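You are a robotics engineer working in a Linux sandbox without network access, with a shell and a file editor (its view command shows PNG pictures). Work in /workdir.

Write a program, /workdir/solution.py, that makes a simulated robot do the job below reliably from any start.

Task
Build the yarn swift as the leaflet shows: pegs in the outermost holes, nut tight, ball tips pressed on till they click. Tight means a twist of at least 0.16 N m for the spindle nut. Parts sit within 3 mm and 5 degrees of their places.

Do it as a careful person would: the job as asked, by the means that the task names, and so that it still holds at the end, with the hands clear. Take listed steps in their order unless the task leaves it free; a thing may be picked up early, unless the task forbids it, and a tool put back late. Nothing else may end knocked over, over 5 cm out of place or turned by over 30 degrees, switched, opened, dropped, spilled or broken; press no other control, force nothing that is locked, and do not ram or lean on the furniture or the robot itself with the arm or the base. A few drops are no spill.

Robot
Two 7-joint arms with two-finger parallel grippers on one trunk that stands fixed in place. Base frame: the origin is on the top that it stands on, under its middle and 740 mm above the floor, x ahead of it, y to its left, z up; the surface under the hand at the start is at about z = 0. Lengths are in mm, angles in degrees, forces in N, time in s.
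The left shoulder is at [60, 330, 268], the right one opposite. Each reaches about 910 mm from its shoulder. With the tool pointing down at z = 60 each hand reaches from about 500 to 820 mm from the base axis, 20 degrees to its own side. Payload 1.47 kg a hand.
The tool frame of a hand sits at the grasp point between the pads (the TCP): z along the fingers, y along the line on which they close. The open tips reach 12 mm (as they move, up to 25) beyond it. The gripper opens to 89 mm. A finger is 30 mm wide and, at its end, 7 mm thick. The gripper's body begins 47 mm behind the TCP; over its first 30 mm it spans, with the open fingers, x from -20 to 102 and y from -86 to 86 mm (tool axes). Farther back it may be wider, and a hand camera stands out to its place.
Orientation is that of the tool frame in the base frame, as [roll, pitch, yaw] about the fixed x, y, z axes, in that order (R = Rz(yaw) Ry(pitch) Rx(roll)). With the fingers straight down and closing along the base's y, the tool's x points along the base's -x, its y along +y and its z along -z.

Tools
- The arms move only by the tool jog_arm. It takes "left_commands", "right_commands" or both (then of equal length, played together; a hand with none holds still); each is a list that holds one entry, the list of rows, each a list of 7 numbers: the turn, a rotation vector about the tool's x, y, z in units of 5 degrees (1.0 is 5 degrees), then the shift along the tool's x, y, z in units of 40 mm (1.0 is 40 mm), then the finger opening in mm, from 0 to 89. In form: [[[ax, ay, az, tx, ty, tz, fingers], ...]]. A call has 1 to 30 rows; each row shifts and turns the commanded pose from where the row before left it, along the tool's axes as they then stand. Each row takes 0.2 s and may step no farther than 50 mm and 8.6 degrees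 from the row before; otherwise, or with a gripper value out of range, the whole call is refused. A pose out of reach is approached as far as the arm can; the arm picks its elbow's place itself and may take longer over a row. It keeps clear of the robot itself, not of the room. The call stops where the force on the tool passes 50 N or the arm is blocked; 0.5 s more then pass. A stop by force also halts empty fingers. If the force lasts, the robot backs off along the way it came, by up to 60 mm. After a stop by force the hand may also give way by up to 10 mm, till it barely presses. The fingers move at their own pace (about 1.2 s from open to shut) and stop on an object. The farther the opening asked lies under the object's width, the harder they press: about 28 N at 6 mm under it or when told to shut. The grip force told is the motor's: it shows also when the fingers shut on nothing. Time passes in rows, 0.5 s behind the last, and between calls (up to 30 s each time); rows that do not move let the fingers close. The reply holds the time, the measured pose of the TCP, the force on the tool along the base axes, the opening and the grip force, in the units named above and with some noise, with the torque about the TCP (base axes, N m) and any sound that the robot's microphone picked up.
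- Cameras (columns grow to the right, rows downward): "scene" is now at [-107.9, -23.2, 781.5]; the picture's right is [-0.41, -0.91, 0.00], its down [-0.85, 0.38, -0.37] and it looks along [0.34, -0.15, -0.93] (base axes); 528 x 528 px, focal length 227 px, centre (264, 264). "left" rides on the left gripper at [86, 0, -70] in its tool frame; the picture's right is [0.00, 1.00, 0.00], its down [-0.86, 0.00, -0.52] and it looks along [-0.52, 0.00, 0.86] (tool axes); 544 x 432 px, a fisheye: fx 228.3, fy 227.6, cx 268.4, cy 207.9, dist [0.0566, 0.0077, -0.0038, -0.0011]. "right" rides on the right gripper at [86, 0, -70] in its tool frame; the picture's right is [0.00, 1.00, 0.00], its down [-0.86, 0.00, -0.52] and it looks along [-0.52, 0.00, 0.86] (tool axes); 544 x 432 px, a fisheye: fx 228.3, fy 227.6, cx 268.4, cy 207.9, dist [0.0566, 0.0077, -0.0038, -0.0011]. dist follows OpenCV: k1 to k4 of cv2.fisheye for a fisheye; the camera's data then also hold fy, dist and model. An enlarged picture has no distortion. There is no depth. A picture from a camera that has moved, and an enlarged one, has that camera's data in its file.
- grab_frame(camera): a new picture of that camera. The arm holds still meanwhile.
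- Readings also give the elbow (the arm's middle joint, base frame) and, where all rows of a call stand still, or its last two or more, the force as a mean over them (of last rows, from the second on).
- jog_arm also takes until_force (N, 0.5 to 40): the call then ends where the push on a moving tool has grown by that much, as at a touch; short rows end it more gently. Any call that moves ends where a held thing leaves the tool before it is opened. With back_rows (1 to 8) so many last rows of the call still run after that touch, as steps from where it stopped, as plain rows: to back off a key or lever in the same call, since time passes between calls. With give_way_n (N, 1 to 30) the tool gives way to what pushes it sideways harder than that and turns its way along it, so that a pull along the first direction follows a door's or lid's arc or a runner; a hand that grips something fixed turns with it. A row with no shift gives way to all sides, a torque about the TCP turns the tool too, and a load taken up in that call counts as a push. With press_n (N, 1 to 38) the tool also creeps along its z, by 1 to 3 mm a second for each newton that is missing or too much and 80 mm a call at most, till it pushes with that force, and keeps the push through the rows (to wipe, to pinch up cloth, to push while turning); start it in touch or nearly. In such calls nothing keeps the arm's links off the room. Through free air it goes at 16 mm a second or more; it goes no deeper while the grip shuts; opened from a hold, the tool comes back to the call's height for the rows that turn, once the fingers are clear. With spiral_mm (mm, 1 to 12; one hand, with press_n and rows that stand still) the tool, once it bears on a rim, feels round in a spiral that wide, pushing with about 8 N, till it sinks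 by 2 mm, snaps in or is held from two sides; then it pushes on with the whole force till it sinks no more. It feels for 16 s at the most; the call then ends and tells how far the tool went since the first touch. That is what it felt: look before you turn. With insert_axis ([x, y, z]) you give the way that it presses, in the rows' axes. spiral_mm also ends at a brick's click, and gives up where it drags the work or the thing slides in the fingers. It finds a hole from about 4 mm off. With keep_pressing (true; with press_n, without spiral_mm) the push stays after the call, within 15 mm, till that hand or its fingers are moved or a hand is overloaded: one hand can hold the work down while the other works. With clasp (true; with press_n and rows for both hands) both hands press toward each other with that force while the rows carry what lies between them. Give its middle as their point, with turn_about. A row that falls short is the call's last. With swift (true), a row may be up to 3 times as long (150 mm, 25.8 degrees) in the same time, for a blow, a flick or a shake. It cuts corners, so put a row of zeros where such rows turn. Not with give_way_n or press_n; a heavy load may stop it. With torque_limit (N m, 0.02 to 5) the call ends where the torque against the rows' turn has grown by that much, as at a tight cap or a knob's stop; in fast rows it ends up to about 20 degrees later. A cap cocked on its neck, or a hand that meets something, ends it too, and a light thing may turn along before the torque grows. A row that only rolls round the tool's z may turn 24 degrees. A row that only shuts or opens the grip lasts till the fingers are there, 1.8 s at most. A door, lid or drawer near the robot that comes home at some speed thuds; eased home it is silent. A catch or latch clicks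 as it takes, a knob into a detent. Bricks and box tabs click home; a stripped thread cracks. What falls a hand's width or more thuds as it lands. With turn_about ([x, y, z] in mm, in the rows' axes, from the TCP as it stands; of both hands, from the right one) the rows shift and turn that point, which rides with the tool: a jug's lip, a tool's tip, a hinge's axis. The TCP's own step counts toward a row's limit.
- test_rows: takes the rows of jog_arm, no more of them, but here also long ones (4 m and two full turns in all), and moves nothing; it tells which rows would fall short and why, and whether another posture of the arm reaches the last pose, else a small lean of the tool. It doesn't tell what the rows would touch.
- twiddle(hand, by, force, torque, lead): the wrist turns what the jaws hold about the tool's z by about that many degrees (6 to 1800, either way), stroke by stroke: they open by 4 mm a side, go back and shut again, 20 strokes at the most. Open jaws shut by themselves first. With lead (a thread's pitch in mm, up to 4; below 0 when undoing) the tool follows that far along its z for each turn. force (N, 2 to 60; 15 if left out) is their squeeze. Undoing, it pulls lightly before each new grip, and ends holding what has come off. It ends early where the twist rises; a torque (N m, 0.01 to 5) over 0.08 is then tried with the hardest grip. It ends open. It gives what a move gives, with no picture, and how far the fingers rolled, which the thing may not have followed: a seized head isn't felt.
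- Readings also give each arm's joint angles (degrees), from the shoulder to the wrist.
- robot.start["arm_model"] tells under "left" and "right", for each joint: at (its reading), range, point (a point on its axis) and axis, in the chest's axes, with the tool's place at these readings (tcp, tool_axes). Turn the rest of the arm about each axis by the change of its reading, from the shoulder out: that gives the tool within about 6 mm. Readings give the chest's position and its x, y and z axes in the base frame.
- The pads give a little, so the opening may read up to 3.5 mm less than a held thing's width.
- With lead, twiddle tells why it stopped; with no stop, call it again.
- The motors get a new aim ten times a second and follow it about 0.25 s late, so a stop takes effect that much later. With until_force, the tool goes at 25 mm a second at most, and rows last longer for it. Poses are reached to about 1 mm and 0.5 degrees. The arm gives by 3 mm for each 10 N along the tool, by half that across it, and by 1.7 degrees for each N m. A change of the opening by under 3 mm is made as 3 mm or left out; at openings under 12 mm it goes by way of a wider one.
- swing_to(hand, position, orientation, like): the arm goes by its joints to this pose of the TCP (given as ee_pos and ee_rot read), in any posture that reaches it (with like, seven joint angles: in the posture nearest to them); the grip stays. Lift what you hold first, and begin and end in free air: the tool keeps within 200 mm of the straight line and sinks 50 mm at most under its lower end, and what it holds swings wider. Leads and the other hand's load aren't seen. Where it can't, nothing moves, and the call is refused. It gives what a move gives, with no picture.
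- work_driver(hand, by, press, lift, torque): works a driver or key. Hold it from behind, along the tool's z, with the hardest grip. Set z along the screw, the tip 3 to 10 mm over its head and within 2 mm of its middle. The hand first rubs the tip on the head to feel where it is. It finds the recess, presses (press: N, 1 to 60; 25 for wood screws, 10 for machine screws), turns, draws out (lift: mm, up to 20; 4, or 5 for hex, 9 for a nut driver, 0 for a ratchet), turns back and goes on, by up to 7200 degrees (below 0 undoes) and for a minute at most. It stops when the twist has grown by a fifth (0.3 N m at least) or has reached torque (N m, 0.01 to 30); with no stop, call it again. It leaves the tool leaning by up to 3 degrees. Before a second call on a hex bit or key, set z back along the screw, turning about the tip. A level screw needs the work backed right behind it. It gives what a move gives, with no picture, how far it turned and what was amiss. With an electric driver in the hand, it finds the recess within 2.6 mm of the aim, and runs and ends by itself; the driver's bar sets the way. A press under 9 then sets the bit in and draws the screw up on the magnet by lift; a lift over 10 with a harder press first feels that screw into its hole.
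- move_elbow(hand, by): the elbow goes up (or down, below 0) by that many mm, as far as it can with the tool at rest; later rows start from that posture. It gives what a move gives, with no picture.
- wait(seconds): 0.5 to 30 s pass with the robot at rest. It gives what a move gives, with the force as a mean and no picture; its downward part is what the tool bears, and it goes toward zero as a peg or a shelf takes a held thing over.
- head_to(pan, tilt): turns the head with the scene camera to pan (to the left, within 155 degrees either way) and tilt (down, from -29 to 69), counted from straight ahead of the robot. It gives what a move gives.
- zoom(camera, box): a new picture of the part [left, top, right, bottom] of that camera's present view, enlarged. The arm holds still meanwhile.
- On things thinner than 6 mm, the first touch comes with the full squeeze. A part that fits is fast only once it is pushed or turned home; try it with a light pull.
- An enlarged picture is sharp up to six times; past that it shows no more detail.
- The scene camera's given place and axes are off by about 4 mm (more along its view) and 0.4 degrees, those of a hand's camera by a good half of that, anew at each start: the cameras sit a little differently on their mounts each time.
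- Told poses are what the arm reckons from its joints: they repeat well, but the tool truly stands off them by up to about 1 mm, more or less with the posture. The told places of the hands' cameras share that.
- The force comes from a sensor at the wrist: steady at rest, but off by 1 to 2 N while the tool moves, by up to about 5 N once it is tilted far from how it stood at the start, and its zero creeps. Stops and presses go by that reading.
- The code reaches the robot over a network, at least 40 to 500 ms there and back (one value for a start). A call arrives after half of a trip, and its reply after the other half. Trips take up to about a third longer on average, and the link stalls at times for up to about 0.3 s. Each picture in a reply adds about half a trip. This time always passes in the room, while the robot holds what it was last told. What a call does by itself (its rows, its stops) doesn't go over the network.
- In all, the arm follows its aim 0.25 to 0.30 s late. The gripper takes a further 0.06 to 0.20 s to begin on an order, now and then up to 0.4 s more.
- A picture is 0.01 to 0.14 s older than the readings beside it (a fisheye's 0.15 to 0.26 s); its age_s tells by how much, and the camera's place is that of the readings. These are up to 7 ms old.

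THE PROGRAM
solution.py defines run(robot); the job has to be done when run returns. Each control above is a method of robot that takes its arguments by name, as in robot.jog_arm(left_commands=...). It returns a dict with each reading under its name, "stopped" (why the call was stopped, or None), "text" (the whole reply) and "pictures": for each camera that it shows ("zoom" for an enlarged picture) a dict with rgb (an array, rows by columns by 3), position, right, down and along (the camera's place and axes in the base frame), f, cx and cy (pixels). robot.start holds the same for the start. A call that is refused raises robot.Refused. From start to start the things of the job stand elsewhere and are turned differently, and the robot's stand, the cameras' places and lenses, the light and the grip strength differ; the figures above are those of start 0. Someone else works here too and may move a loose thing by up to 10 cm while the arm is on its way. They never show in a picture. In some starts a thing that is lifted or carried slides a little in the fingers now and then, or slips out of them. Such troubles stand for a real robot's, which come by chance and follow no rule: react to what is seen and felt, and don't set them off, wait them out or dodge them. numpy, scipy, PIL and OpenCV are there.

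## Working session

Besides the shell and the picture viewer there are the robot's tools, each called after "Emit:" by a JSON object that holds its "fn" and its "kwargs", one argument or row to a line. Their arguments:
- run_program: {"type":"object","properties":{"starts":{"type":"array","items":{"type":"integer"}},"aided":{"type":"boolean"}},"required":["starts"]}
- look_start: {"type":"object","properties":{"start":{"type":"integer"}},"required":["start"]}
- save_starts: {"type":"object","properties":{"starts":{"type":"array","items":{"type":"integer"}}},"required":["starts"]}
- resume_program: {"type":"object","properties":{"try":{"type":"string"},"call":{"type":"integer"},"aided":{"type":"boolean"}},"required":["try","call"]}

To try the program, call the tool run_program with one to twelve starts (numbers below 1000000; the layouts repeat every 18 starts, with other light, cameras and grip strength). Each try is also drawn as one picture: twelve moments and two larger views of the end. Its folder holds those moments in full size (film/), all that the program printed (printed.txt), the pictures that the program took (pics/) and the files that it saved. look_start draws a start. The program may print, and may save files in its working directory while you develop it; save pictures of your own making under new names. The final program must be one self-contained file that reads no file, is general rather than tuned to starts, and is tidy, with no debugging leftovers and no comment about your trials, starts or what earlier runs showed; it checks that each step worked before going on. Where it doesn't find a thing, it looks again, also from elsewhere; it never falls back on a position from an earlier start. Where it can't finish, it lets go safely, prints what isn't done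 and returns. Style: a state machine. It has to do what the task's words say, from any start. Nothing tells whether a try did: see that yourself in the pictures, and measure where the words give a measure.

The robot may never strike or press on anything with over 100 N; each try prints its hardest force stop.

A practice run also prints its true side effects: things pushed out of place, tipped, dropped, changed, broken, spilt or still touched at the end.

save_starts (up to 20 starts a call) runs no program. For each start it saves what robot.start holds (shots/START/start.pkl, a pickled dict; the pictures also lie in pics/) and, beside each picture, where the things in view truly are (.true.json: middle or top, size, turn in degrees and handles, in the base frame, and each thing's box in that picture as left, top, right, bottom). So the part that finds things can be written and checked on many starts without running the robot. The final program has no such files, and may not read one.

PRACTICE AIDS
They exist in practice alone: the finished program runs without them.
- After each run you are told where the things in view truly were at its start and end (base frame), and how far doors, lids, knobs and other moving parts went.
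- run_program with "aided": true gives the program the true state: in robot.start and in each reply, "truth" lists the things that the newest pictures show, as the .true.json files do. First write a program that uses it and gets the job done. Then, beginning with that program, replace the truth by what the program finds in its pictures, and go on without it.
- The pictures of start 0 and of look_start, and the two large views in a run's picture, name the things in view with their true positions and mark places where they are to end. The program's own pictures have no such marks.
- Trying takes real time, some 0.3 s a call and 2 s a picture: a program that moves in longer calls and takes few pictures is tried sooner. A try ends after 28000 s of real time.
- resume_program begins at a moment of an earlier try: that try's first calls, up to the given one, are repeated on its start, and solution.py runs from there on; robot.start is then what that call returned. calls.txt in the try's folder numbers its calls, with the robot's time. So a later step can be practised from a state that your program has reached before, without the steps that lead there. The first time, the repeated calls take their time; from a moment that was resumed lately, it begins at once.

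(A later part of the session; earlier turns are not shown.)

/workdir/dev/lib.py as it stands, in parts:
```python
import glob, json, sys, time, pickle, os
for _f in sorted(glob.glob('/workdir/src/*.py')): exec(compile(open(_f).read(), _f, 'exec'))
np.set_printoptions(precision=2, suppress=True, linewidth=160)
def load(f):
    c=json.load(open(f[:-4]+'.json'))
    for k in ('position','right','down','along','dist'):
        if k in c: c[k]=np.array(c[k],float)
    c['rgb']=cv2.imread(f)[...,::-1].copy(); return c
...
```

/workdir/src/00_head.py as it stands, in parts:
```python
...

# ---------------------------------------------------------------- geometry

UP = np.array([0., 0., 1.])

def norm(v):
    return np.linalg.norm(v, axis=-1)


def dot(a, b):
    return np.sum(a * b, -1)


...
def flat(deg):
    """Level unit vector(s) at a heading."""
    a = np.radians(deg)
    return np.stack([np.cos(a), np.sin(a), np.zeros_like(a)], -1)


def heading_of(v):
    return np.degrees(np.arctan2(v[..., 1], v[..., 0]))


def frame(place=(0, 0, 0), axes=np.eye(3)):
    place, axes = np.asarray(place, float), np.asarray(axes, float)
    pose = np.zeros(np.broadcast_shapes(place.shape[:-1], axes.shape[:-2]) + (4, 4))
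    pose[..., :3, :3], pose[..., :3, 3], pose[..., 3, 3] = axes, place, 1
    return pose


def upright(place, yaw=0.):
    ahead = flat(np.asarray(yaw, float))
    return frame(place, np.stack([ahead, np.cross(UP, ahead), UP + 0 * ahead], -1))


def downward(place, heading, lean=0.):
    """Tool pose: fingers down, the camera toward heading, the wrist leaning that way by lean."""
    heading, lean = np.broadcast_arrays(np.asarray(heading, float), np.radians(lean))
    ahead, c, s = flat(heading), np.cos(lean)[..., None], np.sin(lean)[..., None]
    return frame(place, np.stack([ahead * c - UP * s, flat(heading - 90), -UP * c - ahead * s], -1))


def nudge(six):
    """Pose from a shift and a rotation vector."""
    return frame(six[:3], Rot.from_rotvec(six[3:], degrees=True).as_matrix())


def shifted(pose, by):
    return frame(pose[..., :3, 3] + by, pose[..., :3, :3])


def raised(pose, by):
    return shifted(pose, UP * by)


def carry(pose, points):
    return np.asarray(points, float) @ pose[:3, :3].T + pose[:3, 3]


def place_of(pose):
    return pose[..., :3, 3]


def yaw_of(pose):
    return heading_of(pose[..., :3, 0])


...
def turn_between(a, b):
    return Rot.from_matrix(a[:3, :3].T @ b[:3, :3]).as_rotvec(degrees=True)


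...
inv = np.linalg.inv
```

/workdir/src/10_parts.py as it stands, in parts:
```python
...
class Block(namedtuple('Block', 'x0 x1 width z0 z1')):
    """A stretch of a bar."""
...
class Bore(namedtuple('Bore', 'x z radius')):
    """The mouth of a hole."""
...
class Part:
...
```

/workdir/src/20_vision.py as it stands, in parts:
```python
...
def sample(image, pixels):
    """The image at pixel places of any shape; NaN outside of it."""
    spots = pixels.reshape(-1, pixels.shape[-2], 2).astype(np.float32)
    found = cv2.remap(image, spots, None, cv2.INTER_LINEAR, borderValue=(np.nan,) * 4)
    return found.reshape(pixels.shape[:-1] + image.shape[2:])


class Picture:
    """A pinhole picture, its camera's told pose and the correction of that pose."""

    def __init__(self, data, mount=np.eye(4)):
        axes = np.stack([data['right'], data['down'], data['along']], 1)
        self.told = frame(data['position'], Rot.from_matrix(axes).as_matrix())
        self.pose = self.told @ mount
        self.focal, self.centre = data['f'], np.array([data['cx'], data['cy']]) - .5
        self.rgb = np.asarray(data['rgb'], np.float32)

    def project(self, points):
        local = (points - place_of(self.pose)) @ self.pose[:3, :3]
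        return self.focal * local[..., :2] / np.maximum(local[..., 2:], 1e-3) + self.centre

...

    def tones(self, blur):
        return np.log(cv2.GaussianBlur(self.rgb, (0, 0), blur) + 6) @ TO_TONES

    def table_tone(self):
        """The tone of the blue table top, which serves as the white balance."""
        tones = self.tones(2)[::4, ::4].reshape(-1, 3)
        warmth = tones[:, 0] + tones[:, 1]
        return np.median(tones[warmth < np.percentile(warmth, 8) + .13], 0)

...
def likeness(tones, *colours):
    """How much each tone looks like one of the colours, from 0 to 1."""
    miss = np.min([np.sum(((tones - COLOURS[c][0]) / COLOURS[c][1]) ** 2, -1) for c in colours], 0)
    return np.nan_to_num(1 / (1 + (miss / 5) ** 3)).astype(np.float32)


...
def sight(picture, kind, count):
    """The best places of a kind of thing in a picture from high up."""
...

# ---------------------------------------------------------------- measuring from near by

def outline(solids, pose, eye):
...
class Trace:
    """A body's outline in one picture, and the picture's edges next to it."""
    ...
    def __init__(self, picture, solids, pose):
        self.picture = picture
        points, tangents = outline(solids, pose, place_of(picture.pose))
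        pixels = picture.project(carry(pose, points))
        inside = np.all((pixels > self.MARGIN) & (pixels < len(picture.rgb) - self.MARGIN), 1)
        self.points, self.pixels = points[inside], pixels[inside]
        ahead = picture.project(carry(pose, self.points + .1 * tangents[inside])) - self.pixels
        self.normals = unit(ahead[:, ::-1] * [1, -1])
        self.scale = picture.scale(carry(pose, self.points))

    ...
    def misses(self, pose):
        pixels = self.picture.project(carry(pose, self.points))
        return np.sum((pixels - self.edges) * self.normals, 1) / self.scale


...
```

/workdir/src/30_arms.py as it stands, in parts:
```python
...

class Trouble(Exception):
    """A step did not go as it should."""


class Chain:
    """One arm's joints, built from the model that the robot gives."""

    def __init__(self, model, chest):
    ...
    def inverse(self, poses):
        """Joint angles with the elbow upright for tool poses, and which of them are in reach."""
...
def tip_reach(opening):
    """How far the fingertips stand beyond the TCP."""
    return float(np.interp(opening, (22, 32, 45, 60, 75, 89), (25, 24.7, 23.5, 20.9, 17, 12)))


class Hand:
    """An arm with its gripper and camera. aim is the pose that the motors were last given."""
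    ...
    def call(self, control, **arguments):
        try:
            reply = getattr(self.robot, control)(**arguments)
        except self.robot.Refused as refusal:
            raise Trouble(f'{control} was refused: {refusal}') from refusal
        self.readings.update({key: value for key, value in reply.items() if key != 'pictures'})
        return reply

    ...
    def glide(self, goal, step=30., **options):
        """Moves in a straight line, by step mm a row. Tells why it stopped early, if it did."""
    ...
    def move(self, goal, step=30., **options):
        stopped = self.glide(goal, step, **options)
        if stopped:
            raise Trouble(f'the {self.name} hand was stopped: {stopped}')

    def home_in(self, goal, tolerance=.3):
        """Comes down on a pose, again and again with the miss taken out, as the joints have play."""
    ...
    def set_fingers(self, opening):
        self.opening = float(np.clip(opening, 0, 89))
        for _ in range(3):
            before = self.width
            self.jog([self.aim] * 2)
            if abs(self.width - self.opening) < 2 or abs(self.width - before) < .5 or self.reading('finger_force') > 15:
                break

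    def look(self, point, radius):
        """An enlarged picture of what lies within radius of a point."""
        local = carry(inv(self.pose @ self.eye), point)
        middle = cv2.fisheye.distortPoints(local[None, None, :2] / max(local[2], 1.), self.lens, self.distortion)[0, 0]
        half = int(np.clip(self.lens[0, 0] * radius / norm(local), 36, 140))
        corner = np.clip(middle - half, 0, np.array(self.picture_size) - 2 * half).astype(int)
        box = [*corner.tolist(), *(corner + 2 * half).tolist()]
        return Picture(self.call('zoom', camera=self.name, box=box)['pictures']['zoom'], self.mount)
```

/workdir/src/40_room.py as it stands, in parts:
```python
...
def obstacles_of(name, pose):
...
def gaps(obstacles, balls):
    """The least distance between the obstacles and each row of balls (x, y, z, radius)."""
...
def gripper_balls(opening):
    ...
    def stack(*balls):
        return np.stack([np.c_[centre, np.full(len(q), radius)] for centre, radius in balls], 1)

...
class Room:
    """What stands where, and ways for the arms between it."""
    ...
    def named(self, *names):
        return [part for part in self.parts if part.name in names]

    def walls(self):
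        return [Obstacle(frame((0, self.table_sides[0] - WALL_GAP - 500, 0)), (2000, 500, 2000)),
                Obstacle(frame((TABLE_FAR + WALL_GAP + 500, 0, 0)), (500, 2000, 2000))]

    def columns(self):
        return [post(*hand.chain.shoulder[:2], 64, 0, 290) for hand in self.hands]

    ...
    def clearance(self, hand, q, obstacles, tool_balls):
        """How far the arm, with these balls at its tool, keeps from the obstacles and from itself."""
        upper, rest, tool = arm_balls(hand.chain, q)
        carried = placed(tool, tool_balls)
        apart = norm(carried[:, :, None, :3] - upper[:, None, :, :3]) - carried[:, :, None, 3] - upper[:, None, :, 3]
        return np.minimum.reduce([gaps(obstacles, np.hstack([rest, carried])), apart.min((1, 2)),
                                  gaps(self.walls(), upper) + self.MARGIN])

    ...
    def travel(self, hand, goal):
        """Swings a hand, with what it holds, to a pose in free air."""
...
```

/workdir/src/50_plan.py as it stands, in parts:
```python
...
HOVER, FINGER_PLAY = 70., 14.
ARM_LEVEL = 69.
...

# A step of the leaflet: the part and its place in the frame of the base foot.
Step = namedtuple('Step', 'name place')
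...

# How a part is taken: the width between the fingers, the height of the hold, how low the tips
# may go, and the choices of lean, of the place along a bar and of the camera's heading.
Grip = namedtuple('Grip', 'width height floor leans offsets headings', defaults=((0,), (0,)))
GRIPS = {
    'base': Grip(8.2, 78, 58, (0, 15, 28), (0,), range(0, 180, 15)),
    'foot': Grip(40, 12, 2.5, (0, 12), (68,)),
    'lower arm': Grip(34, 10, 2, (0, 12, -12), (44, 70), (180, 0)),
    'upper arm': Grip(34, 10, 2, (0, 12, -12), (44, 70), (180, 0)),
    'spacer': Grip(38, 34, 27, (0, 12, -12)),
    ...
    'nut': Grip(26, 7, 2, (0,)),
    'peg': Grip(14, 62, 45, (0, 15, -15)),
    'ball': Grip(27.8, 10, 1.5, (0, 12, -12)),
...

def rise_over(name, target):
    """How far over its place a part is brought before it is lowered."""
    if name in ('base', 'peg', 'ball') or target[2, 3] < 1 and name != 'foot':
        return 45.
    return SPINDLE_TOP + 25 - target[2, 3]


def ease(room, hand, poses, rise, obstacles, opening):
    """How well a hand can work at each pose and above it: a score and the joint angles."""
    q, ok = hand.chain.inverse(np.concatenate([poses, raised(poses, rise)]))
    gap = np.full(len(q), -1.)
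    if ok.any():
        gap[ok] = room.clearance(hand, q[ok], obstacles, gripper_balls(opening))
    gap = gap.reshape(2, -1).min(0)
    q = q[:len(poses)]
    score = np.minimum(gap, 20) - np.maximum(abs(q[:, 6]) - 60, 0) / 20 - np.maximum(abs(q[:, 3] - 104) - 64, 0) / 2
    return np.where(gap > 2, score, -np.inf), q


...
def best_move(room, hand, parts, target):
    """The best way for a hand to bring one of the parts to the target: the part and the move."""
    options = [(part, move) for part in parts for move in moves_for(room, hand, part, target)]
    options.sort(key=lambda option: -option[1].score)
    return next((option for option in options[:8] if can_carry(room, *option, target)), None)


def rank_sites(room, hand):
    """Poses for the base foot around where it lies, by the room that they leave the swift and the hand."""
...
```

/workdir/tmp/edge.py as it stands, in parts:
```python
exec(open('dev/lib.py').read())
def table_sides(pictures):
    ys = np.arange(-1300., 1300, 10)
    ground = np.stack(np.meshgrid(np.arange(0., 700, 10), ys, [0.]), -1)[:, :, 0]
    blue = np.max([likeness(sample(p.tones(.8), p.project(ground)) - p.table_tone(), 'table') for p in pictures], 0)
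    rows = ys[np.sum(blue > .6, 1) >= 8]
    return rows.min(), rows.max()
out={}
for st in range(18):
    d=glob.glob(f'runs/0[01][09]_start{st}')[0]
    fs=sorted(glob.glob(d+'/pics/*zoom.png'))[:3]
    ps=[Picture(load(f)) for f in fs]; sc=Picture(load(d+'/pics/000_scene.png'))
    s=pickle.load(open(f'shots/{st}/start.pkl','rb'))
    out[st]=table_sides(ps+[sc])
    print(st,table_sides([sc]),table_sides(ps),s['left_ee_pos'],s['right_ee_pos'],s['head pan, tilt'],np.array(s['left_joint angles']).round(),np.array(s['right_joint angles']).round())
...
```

View /workdir/tmp/a.png

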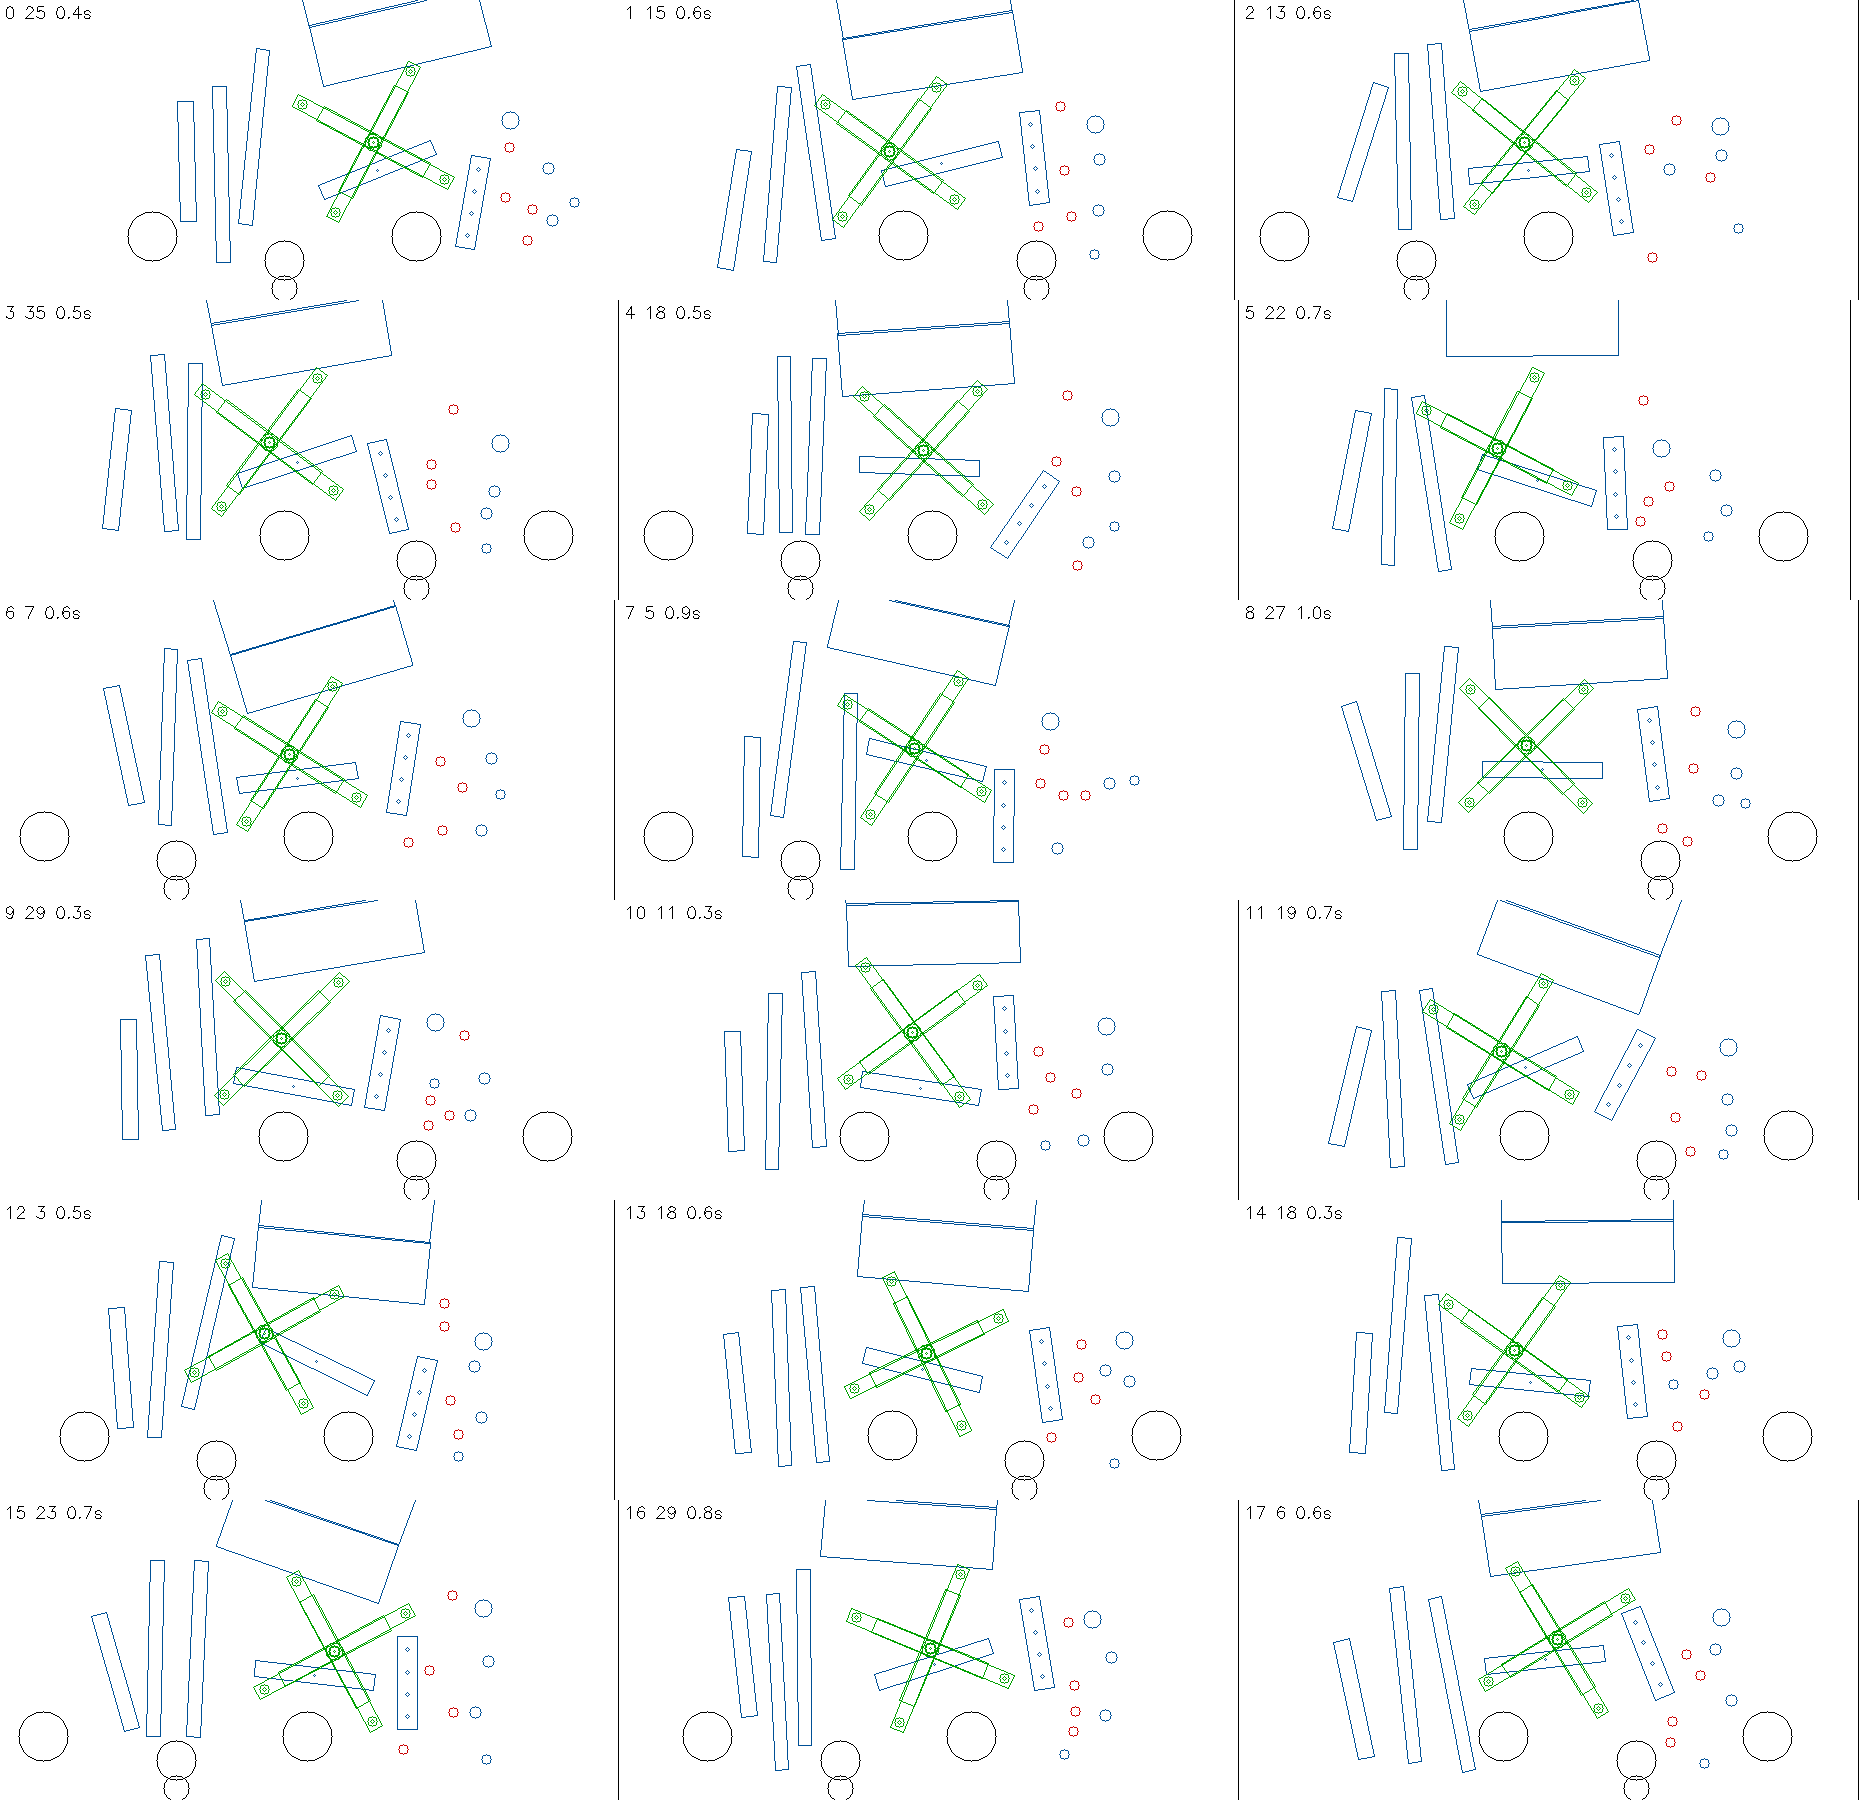

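```bash
cd /workdir && python3 - <<'EOF'
s=open('src/20_vision.py').read()
s=s.replace('''    def __init__(self, data, mount=np.eye(4)):
''','''    def __init__(self, data, mount=np.eye(4), gripper=None):
        self.gripper = gripper
''')
s=s.replace('''    def tones(self, blur):''','''    def hides(self, points):
        """Which points lie behind the fingers or the body of the camera's own gripper."""
        if self.gripper is None:
            return np.zeros(len(points), bool)
        tool, opening, reach = self.gripper
        points, eye = carry(inv(tool), points), carry(inv(tool), place_of(self.pose))
        x, y, z = np.moveaxis(eye + (points - eye)[:, None] * np.linspace(.3, 1, 60)[:, None], -1, 0)
        out = abs(y) - opening / 2
        finger = (abs(x) < 16) & (z < reach + 1) & (out > -.5) & (out < np.interp(z, (-30, -5, reach), (45, 14, 9)))
        return np.any(finger | (x < 21) & (z < -45), 1)

    def tones(self, blur):''')
s=s.replace('''(pixels < len(picture.rgb) - self.MARGIN), 1)
''','''(pixels < len(picture.rgb) - self.MARGIN), 1)
        inside &= ~picture.hides(carry(pose, points))
''')
s=s.replace('''# ---------------------------------------------------------------- measuring from near by
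''','''def table_sides(pictures):
    """The y of the table's right and left edge, as far as the pictures show it."""
    ys = np.arange(-1300., 1300, 10)
    ground = np.stack(np.meshgrid(np.arange(0., 700, 10), ys, [0.]), -1)[:, :, 0]
    blue = np.max([likeness(sample(p.tones(.8), p.project(ground)) - p.table_tone(), 'table') for p in pictures], 0)
    rows = ys[np.sum(blue > .6, 1) >= 8]
    if not len(rows):
        raise Trouble('the table is not in view')
    return rows.min(), rows.max()


# ---------------------------------------------------------------- measuring from near by
''')
s+='''

def fit_mount(pictures, solids, guess):
    """Corrects a camera's place on its hand from pictures of one body: the correction and the body's pose."""
    spread = np.array([2.5] * 3 + [.25] * 3 + [30, 30, .3, 5])
    values = np.zeros(10)

    def pose_at(v):
        for picture in pictures:
            picture.pose = picture.told @ nudge(v[:6])
        return guess @ upright(v[6:9], v[9])

    def residuals(v):
        pose = pose_at(v)
        return np.concatenate([t.weights * t.misses(pose) for t in traces] + [.5 * v / spread])

    for search in (10, 2):
        pose = pose_at(values)
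        fits = [fit([p], solids, pose, (5, 5, 1.5, 0, 0, 2), (search, search, 0)) for p in pictures]
        traces = [f.traces[0] for f in fits if f.support > .35]
        if len(traces) < 3:
            raise Trouble('the spindle is not seen well enough to check the camera')
        values = least_squares(residuals, values, loss='soft_l1', f_scale=.25, max_nfev=30).x
    return nudge(values[:6]), pose_at(values)
'''
open('src/20_vision.py','w').write(s)

s=open('src/30_arms.py').read()
s=s.replace('''class Trouble(Exception):
    """A step did not go as it should."""


''','')
s=s.replace('''        box = [*corner.tolist(), *(corner + 2 * half).tolist()]
        return Picture(self.call('zoom', camera=self.name, box=box)['pictures']['zoom'], self.mount)
''','''        return self.zoom([*corner.tolist(), *(corner + 2 * half).tolist()])

    def zoom(self, box):
        data = self.call('zoom', camera=self.name, box=box)['pictures']['zoom']
        return Picture(data, self.mount, (self.pose, self.width, tip_reach(self.width)))
''')
open('src/30_arms.py','w').write(s)
s=open('src/00_head.py').read()
s=s.replace('''

# ---------------------------------------------------------------- geometry''','''

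class Trouble(Exception):
    """A step did not go as it should."""


# ---------------------------------------------------------------- geometry''')
open('src/00_head.py','w').write(s)

s=open('src/50_plan.py').read()
a=s.index("# A step of the leaflet"); b=s.index("# How a part is taken")
s=s[:a]+'''# A step of the leaflet: the part, the step whose part carries it, and its place on that part.
Step = namedtuple('Step', 'name on place')
STEPS = [
    Step('base', None, np.eye(4)),
    Step('foot', 0, upright((0, 0, 0), 90)),
    Step('spacer', 0, frame((0, 0, 22))),
    Step('washer', 0, frame((0, 0, 62))),
    Step('lower arm', 0, frame((0, 0, ARM_LEVEL))),
    Step('upper arm', 4, upright((0, 0, 0), 90)),
    Step('washer', 0, frame((0, 0, ARM_LEVEL + 18))),
    Step('nut', 0, frame((0, 0, ARM_LEVEL + 25))),
    *(Step('peg', arm, upright(flat(yaw) * PEG_RADIUS + UP * 18, yaw)) for arm in (4, 5) for yaw in (0, 180)),
    *(Step('ball', peg, frame((0, 0, 91.3))) for peg in range(8, 12)),
]

'''+s[b:]
s=s.replace("'peg': Grip(14, 62, 45, (0, 15, -15))","'peg': Grip(14, 62, 45, (0, 15, -15, 30))")
a=s.index("def rise_over"); b=s.index("def ease")
s=s[:a]+'''def rise_over(name, target):
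    """How far over its place a part is brought, so that the camera sees that place."""
    if name in ('peg', 'ball') or target[2, 3] < 1 and name != 'foot':
        return 50.
    return SPINDLE_TOP - target[2, 3] + (30 if KINDS[name].length else 62 if name == 'spacer' else 42)


'''+s[b:]
open('src/50_plan.py','w').write(s)
EOF
cat > src/60_job.py <<'EOF'


# ---------------------------------------------------------------- the job

TABLE_LENGTH = 1400.
SURVEY_BOX = [130, 0, 410, 245]
KIT = {'arm': ('lower arm', 'upper arm'), 'foot': ('base', 'foot'), 'leaflet': ('leaflet',), 'rack': ('rack',),
       'spacer': ('spacer',), 'washer': ('washer',) * 2, 'nut': ('nut',), 'ball': ('ball',) * 4}
TWINS = {'base': 'foot', 'foot': 'base', 'lower arm': 'upper arm', 'upper arm': 'lower arm'}
ARM_END = [Block(-60, 20, 34, -18, 0), Bore(0, 0, 5.15)]
SEEN = .45


class Job:
    """The state machine. Each state is a method that returns the next one."""

    def __init__(self, robot):
        readings = {key: value for key, value in robot.start.items() if key != 'pictures'}
        self.hands = [Hand(robot, name, readings) for name in ('left', 'right')]
        self.room = Room(self.hands)
        self.room.table_sides = table_sides([Picture(robot.start['pictures']['scene'])])
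        self.built = []
        self.worker = self.site = self.part = self.move = self.target = None
        self.parked = set()

    @property
    def step(self):
        return STEPS[len(self.built)]

    @property
    def hand(self):
        return self.move.hand

    # -- helpers

    def park(self, hand):
        if hand.name in self.parked:
            return
        foot = hand.chain.shoulder * [1, 1, 0]
        for azimuth in np.sign(foot[1]) * np.array([60, 30, 0]):
            pose = downward(foot + flat(azimuth) * 250 + UP * 560, azimuth)
            if self.room.clearance(hand, hand.chain.inverse(pose)[0], self.room.walls(), gripper_balls(89))[0] > 25:
                break
        self.room.travel(hand, pose)
        self.parked.add(hand.name)

    def send(self, hand, pose):
        """Brings a hand to a pose, with the other one out of the way."""
        for other in self.hands:
            if other is not hand:
                self.park(other)
        self.parked.discard(hand.name)
        self.room.travel(hand, pose)

    def measure(self, hand, part):
        """Measures a part that lies under the hand. A bar may turn out to be its twin."""
        kind = part.kind
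        middle = place_of(part.pose) + UP * (50 if part.name == 'base' else kind.top / 2)
        picture = hand.look(middle, 70 if kind.length else max(kind.width, kind.top * .8) / 2 + 18)
        names = [part.name] + [p.name for p in self.room.parts if p.name == TWINS.get(part.name) and not p.fitted]
        fits = {name: fit([picture], KINDS[name].solids + SPINDLE * (name == 'base'), part.pose,
                          (8, 8, .3, 0, 0, 3 * bool(kind.length)), (12, 12, 0)) for name in names}
        name = max(names, key=lambda n: fits[n].support)
        if fits[name].support < SEEN:
            raise Trouble(f'the {part.name} is not where it was seen')
        if name != part.name:
            self.room.named(name)[0].name, part.name = part.name, name
        part.pose = fits[name].pose

    def measure_load(self, hand):
        """Measures how the hand holds its part."""
        kind, pose = hand.load.kind, hand.pose @ hand.load_pose
        picture = hand.look(place_of(pose) + UP * min(kind.top / 2, 15), 45 if kind.length else kind.width / 2 + 22)
        found = fit([picture], kind.solids, pose, (3, .4, 1.5, .3, 2, .3 * bool(kind.length)), (5, 0, 3))
        if found.support < SEEN:
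            raise Trouble(f'the {hand.load.name} is not in the fingers as it was taken')
        hand.load_pose = inv(hand.pose) @ found.pose

    def measure_seat(self, hand):
        """Measures the spindle, hole or stud that the present part goes onto."""
        step, carrier = self.step, self.built[self.step.on]
        if step.name == 'peg':
            pose, solids, height = carrier.pose @ step.place, ARM_END, 0
        elif step.name == 'ball':
            pose, solids, height = carrier.pose, KINDS['peg'].solids[1:], PEG_TOP - 5
        else:
            pose, solids, height = self.built[0].pose, SPINDLE, SPINDLE_TOP - 4
        found = fit([hand.look(place_of(pose) + UP * height, 24)], solids, pose,
                    (5, 5, .3, 0, 0, 2 * (step.name == 'peg')), (9, 9, 0))
        if found.support < SEEN:
            raise Trouble(f'the place for the {step.name} is not where it was')
        shift = (place_of(found.pose) - place_of(pose)) * [1, 1, 0]
        if step.name == 'peg':
            carrier.pose = upright(place_of(carrier.pose), yaw_of(carrier.pose) + heading_of(
                place_of(found.pose) - place_of(carrier.pose)) - yaw_of(pose))
            return shifted(pose, shift)
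        for part in [carrier] if step.name == 'ball' else self.built:
            part.pose = shifted(part.pose, shift)
        return carrier.pose @ step.place

    # -- states

    def survey(self):
        right, pictures = self.room.table_sides[0], []
        for y in right + np.array([260, 710, 1160]):
            hand = min(self.hands, key=lambda h: abs(h.chain.shoulder[1] - y))
            self.send(hand, downward((310, y, 430), 0))
            pictures.append(hand.zoom(SURVEY_BOX))
        right = min(right, table_sides(pictures)[0])
        self.room.table_sides = right, right + TABLE_LENGTH
        for patch, names in KIT.items():
            sightings = sorted((s for p in pictures for s in sight(p, patch, len(names) + 1)), key=lambda s: -s.score)
            for name in names:
                taken = self.room.columns() + [o for p in self.room.parts for o in obstacles_of(p.name, p.pose)]
                free = [s for s in sightings if gaps(taken, np.array([[*place_of(s.pose)[:2], 3, 6]])) > 0]
                if not free:
                    raise Trouble(f'the {name} was not found')
                self.room.parts.append(Part(name, free[0].pose))
        rack, = self.room.named('rack')
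        self.room.parts += [Part('peg', rack.pose @ frame((x, 0, 22))) for x in RACK_PLACES]
        return self.identify

    def identify(self):
        leaflet, = self.room.named('leaflet')
        feet = sorted(self.room.named('base', 'foot'), key=lambda p: norm(place_of(p.pose) - place_of(leaflet.pose)))
        feet[0].name, feet[1].name = 'base', 'foot'
        return self.plan_site

    def plan_site(self):
        base, = self.room.named('base')
        self.worker = min(self.hands, key=lambda h: norm(h.chain.shoulder - place_of(base.pose)))
        for hand in self.hands:
            if hand is not self.worker:
                self.park(hand)
        self.site = next(rank_sites(self.room, self.worker))[0]
        return self.choose

    def choose(self):
        step = self.step
        self.target = self.site if step.on is None else self.built[step.on].pose @ step.place
        found = best_move(self.room, self.worker, [p for p in self.room.named(step.name) if not p.fitted], self.target)
        if found is None:
            raise Trouble(f'the {step.name} cannot be brought to its place')
        self.part, self.move = found
        return self.approach

    def approach(self):
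        hand, part = self.hand, self.part
        self.send(hand, raised(self.move.pick, HOVER))
        hand.set_fingers(GRIPS[part.name].width + FINGER_PLAY)
        name, before = part.name, part.pose
        self.measure(hand, part)
        if part.name != name:
            return self.plan_site if name == 'base' else self.choose
        self.move = self.move._replace(pick=part.pose @ inv(before) @ self.move.pick)
        return self.pick

    def pick(self):
        hand, part, pick = self.hand, self.part, self.move.pick
        hand.move(raised(pick, 45))
        hand.move(raised(pick, 10), 6, until_force=8)
        hand.home_in(raised(pick, 4), .6)
        hand.move(shifted(hand.aim, -UP * (hand.pose[2, 3] - pick[2, 3])), 2)
        hand.set_fingers(0)
        if abs(hand.width + 1.5 - GRIPS[part.name].width) > 3.5:
            raise Trouble(f'the fingers did not close on the {part.name}')
        hand.load, hand.load_pose = part, inv(self.move.hold)
        along = dot(place_of(pick) - place_of(hand.pose), flat(yaw_of(pick)))
        hand.load_pose = frame(hand.pose[:3, :3].T @ (flat(yaw_of(pick)) * along + UP * (pick[2, 3] - hand.pose[2, 3]))) @ hand.load_pose
        hand.move(raised(hand.aim, 24), 4)
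        hand.move(raised(hand.aim, HOVER - 24), 12)
        return self.bring

    def bring(self):
        hand, part = self.hand, self.part
        above = raised(self.move.put, rise_over(part.name, self.target))
        if part.name == 'base':
            self.send(hand, above)
            return self.set_down
        self.send(hand, above)
        self.measure_load(hand)
        if not part.kind.length:
            self.target = self.measure_seat(hand)
        return {'nut': self.screw_on, 'peg': self.plug_in, 'ball': self.press_on}.get(part.name, self.thread_on)

    def seat_pose(self):
        """The tool's pose with the held part in its place."""
        turn = yaw_of(self.move.put @ inv(self.move.hold)) - yaw_of(self.target)
        if self.part.kind.length:
            turn = 180 * round(turn / 180)
        return self.target @ upright((0, 0, 0), turn) @ inv(self.hand.load_pose)

    def touch_down(self, goal, step=1., force=3.):
        """Lowers the hand till it touches. Tells how far over the goal that was, or None."""
        hand = self.hand
        stopped = hand.glide(raised(hand.aim, goal[2, 3] - 4 - hand.pose[2, 3]), step, until_force=force)
        return hand.pose[2, 3] - goal[2, 3] if stopped else None

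    def set_down(self):
        seat = self.seat_pose()
        self.hand.move(raised(seat, 8), 8)
        self.touch_down(seat)
        return self.release

    def thread_on(self):
        hand, seat = self.hand, self.seat_pose()
        rim = raised(seat, SPINDLE_TOP - self.target[2, 3])
        if self.part.name in ('foot', 'upper arm'):
            rim = raised(rim, -self.part.kind.top / 2)
        hand.home_in(raised(rim, 4))
        if self.touch_down(raised(rim, -3), 1.2, 4) is not None:
            raise Trouble(f'the {self.part.name} missed the spindle')
        over = self.touch_down(raised(seat, 18), 4, 6)
        if over is None:
            over = self.touch_down(seat, 1.2, 4)
        if over is None or abs(over) > 2.5:
            raise Trouble(f'the {self.part.name} did not go down to its place')
        return self.release

    def release(self):
        hand, part = self.hand, self.part
        part.pose = upright(place_of(self.target), yaw_of(hand.pose @ hand.load_pose))
        hand.set_fingers(GRIPS[part.name].width + 12)
        hand.load = None
        top = PEG_TOP + self.target[2, 3] if part.name == 'peg' else max(SPINDLE_TOP, self.target[2, 3] + 25)
        hand.move(raised(hand.aim, top + 50 - hand.pose[2, 3]), 15)
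        part.fitted = True
        self.built.append(part)
        return self.calibrate if part.name == 'base' else self.check

    def calibrate(self):
        hand, base = self.worker, self.built[0]
        hand.set_fingers(70)
        azimuth = heading_of(place_of(base.pose) - hand.chain.shoulder)
        tip, pictures = place_of(base.pose) + UP * SPINDLE_TOP, []
        for turn, back, height in ((-110, 0, 55), (0, 0, 55), (110, 0, 55), (70, 70, 45)):
            self.send(hand, downward(tip + UP * height - flat(azimuth + turn) * back, azimuth + turn))
            pictures.append(hand.look(tip - UP * 50, 50))
        hand.mount, base.pose = fit_mount(pictures, base.kind.solids + SPINDLE, base.pose)
        base.pose = upright(place_of(base.pose) * [1, 1, 0], yaw_of(base.pose))
        return self.choose

    def check(self):
        hand, part = self.hand, self.part
        kind = part.kind
        picture = hand.look(place_of(part.pose) + UP * (kind.top + SPINDLE_TOP - part.pose[2, 3]) / 2, 60 if kind.length else 40)
        found = fit([picture], kind.solids, part.pose, (1, 1, 2, 0, 0, 3 * bool(kind.length)), (2, 2, 3))
        if kind.length:
            part.pose = upright(place_of(part.pose), yaw_of(found.pose))
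        return self.choose

    def screw_on(self):
        raise Trouble('todo')

    def plug_in(self):
        raise Trouble('todo')

    def press_on(self):
        raise Trouble('todo')


def run(robot):
    job = Job(robot)
    state = job.survey
    while state:
        state = state()
EOF
cat > dev/trailer.py <<'EOF'


# ======== development wrapper
import builtins, pickle, io, base64, zlib, time, traceback, os
np.set_printoptions(precision=1, suppress=True, linewidth=200)
_log = open('log.txt', 'w')
def log(*a): builtins.print(*a, file=_log, flush=True)
def print(*a): log('PRINT', *a); builtins.print(*a)
_G = globals(); _N = {'calls': 0, 'fits': 0, 'sheet': []}
class _Proxy:
    def __init__(s, r): s._r = r; s.start = r.start; s.Refused = r.Refused
    def __getattr__(s, name):
        def f(**k):
            _N['calls'] += 1
            h = k.get('hand') or k.get('camera') or ('left' if 'left_commands' in k else 'right')
            try: o = getattr(s._r, name)(**k)
            except s.Refused as e: log(' ', _N['calls'], name, 'REFUSED', e); raise
            if name in ('zoom', 'grab_frame'): return o
            ex = {a: b for a, b in k.items() if 'commands' not in a and a not in ('hand', 'position', 'orientation', 'like')}
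            g = lambda w: np.array(o[h + '_' + w])
            txt = [l for l in o['text'].split('\n') if l.strip() and not l.startswith(('left_', 'right_', 'chest', 'head pan', 'time_s'))]
            log(' ', _N['calls'], '%.0fs' % o['time_s'], name[:5], h[0], len(k[h + '_commands'][0]) if name == 'jog_arm' else '', ex or '', g('ee_pos'), g('ee_rot'), 'F', g('contact_force'), 'T', (g('ft_torque') * 100).round().astype(int), 'w', g('width'), g('finger_force'), 'J3 %.0f' % g('joint angles')[2], *txt)
            return o
        return f
class _P(pickle.Pickler):
    def persistent_id(s, o):
        if isinstance(o, _Proxy): return 'robot'
        if isinstance(o, type) and _G.get(o.__name__) is o: return o.__name__
class _U(pickle.Unpickler):
    def persistent_load(s, i): return s.robot if i == 'robot' else _G[i]
def _draw(p, solids, pose, text):
    im = p.rgb.astype(np.uint8)[..., ::-1].copy()
    for u in Trace(p, solids, pose).pixels: cv2.circle(im, tuple(int(v * 16) for v in u), 24, (0, 255, 0), -1, cv2.LINE_AA, 4)
    cv2.putText(im, text, (4, 28), 0, .9, (0, 255, 255), 2); return im
_fit = fit
def fit(pictures, solids, guess, spread, search, **k):
    r = _fit(pictures, solids, guess, spread, search, **k); _N['fits'] += 1
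    who = traceback.extract_stack()[-2].name
    if who.startswith('<'): who = traceback.extract_stack()[-3].name
    log('  fit', _N['fits'], who, 'sup %.2f' % r.support, 'n', len(r.traces[0].points), 'at', place_of(r.pose), 'd', place_of(inv(guess) @ r.pose), turn_between(guess, r.pose))
    cv2.imwrite('fit_%03d.jpg' % _N['fits'], _draw(pictures[0], solids, r.pose, '%d %s %.2f' % (_N['fits'], who, r.support)))
    _FITS.append((_N['fits'], _N['calls'], [(p.told, p.pose, p.gripper) for p in pictures], guess, r.pose, spread, search, [(type(x).__name__, tuple(x)) for x in solids])); pickle.dump(_FITS, open('fits.pkl', 'wb'))
    return r
_FITS = []
_fit_mount = fit_mount
def fit_mount(*a):
    m, p = _fit_mount(*a); log('  mount', place_of(m), (turn_between(np.eye(4), m) * 10), 'body', place_of(p), yaw_of(p)); return m, p
def _wrap(name):
    f = getattr(Job, name)
    def g(self):
        if not _N.get('depth'):
            b = io.BytesIO(); _P(b).dump((self, name)); open('state_%04d.pkl' % _N['calls'], 'wb').write(b.getvalue())
        log('STATE', name, 'call', _N['calls'], 'built', len(self.built), self.part.name if self.part else '')
        try: return f(self)
        except Trouble as t: log('TROUBLE', t); raise
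    g.__name__ = name; setattr(Job, name, g)
import inspect, re
for _n in _STATES: _wrap(_n)
_run = run
def run(robot):
    r = _Proxy(robot)
    try:
        if _RESUME:
            u = _U(io.BytesIO(zlib.decompress(base64.b64decode(_RESUME[1])))); u.robot = r; job, name = u.load(); _N['calls'] = _RESUME[0]
            if 'experiment' in _G: return experiment(job, name)
            if hasattr(job, 'run'): return job.run(getattr(job, name))
            state = getattr(job, name)
            while state: state = state()
        else: _run(r)
    except Exception:
        log(traceback.format_exc()); builtins.print(traceback.format_exc()[-400:])
EOF
cat > dev/build.py <<'EOF'
import sys,glob,re,base64,zlib
# build.py final | dev [rundir call [experiment.py]]
src=''.join(open(f).read() for f in sorted(glob.glob('/workdir/src/*.py')))
if sys.argv[1]!='final':
    states=re.findall(r'    def (\w+)\(self\):',src[src.index('# -- states'):])
    states=[s for s in states if s not in('seat_pose',)]
    res=None
    if len(sys.argv)>2:
        c=int(sys.argv[3]); res=(c,base64.b64encode(zlib.compress(open(glob.glob(f'/workdir/runs/{sys.argv[2]}*/state_{c:04d}.pkl')[0],'rb').read())).decode())
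    src+=f'\n_STATES={states}\n_RESUME={res!r}\n'+open('/workdir/dev/trailer.py').read()
    if len(sys.argv)>4: src+=open(sys.argv[4]).read()
compile(src,'solution.py','exec'); open('/workdir/solution.py','w').write(src)
EOF
cat > dev/fits.py <<'EOF'
import sys,glob,cv2,numpy as np
# fits.py run cols size ids...
d=glob.glob(f'/workdir/runs/{sys.argv[1]}')[0]; cols,size=int(sys.argv[2]),int(sys.argv[3]); fs=sorted(glob.glob(d+'/fit_*.jpg'))
sel=[]
for a in sys.argv[4:]:
    lo,_,hi=a.partition('-'); sel+=range(int(lo),int(hi or lo)+1)
if sel: fs=[f for f in fs if int(f[-7:-4]) in sel]
ims=[cv2.resize(cv2.imread(f),(size,size),interpolation=cv2.INTER_AREA) for f in fs]; ims+=[0*ims[0]]*(-len(ims)%cols)
cv2.imwrite('/workdir/tmp/a.png',np.vstack([np.hstack(ims[i:i+cols]) for i in range(0,len(ims),cols)]))
EOF
python3 dev/build.py dev && python3 -c "import os; os.chdir('/tmp'); exec(open('/workdir/solution.py').read())"
```

```text
(no output)
```

Emit:
{"fn": "run_program", "kwargs": {
  "starts": [16,3]
}}

```text
start 16: the program ran to its end; ended at 113 s after 56 calls; force stops 0; side effects: sw foot is still touched; picture: runs/013_start16/film.png
truly, at the start (base frame, mm): 
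truly, at the end (base frame, mm): 
:
  File "solution.py", line 1333, in run
    else: _run(r)
          ~~~~^^^
  File "solution.py", line 1261, in run
    state = state()
  File "solution.py", line 1318, in g
    try: return f(self)
                ~^^^^^^
  File "solution.py", line 1212, in thread_on
    raise Trouble(f'the {self.part.name} did not go down to its place')
<run_path>.Trouble: the foot did not go down to its place

start 3: the program ran to its end; ended at 36 s after 11 calls; force stops 0; side effects: none; picture: runs/013_start3/film.png
truly, at the start (base frame, mm): 
truly, at the end (base frame, mm): 

  File "solution.py", line 1333, in run
    else: _run(r)
          ~~~~^^^
  File "solution.py", line 1261, in run
    state = state()
  File "solution.py", line 1318, in g
    try: return f(self)
                ~^^^^^^
  File "solution.py", line 1130, in plan_site
    self.site = next(rank_sites(self.room, self.worker))[0]
                ~~~~^^^^^^^^^^^^^^^^^^^^^^^^^^^^^^^^^^^^
StopIteration
```

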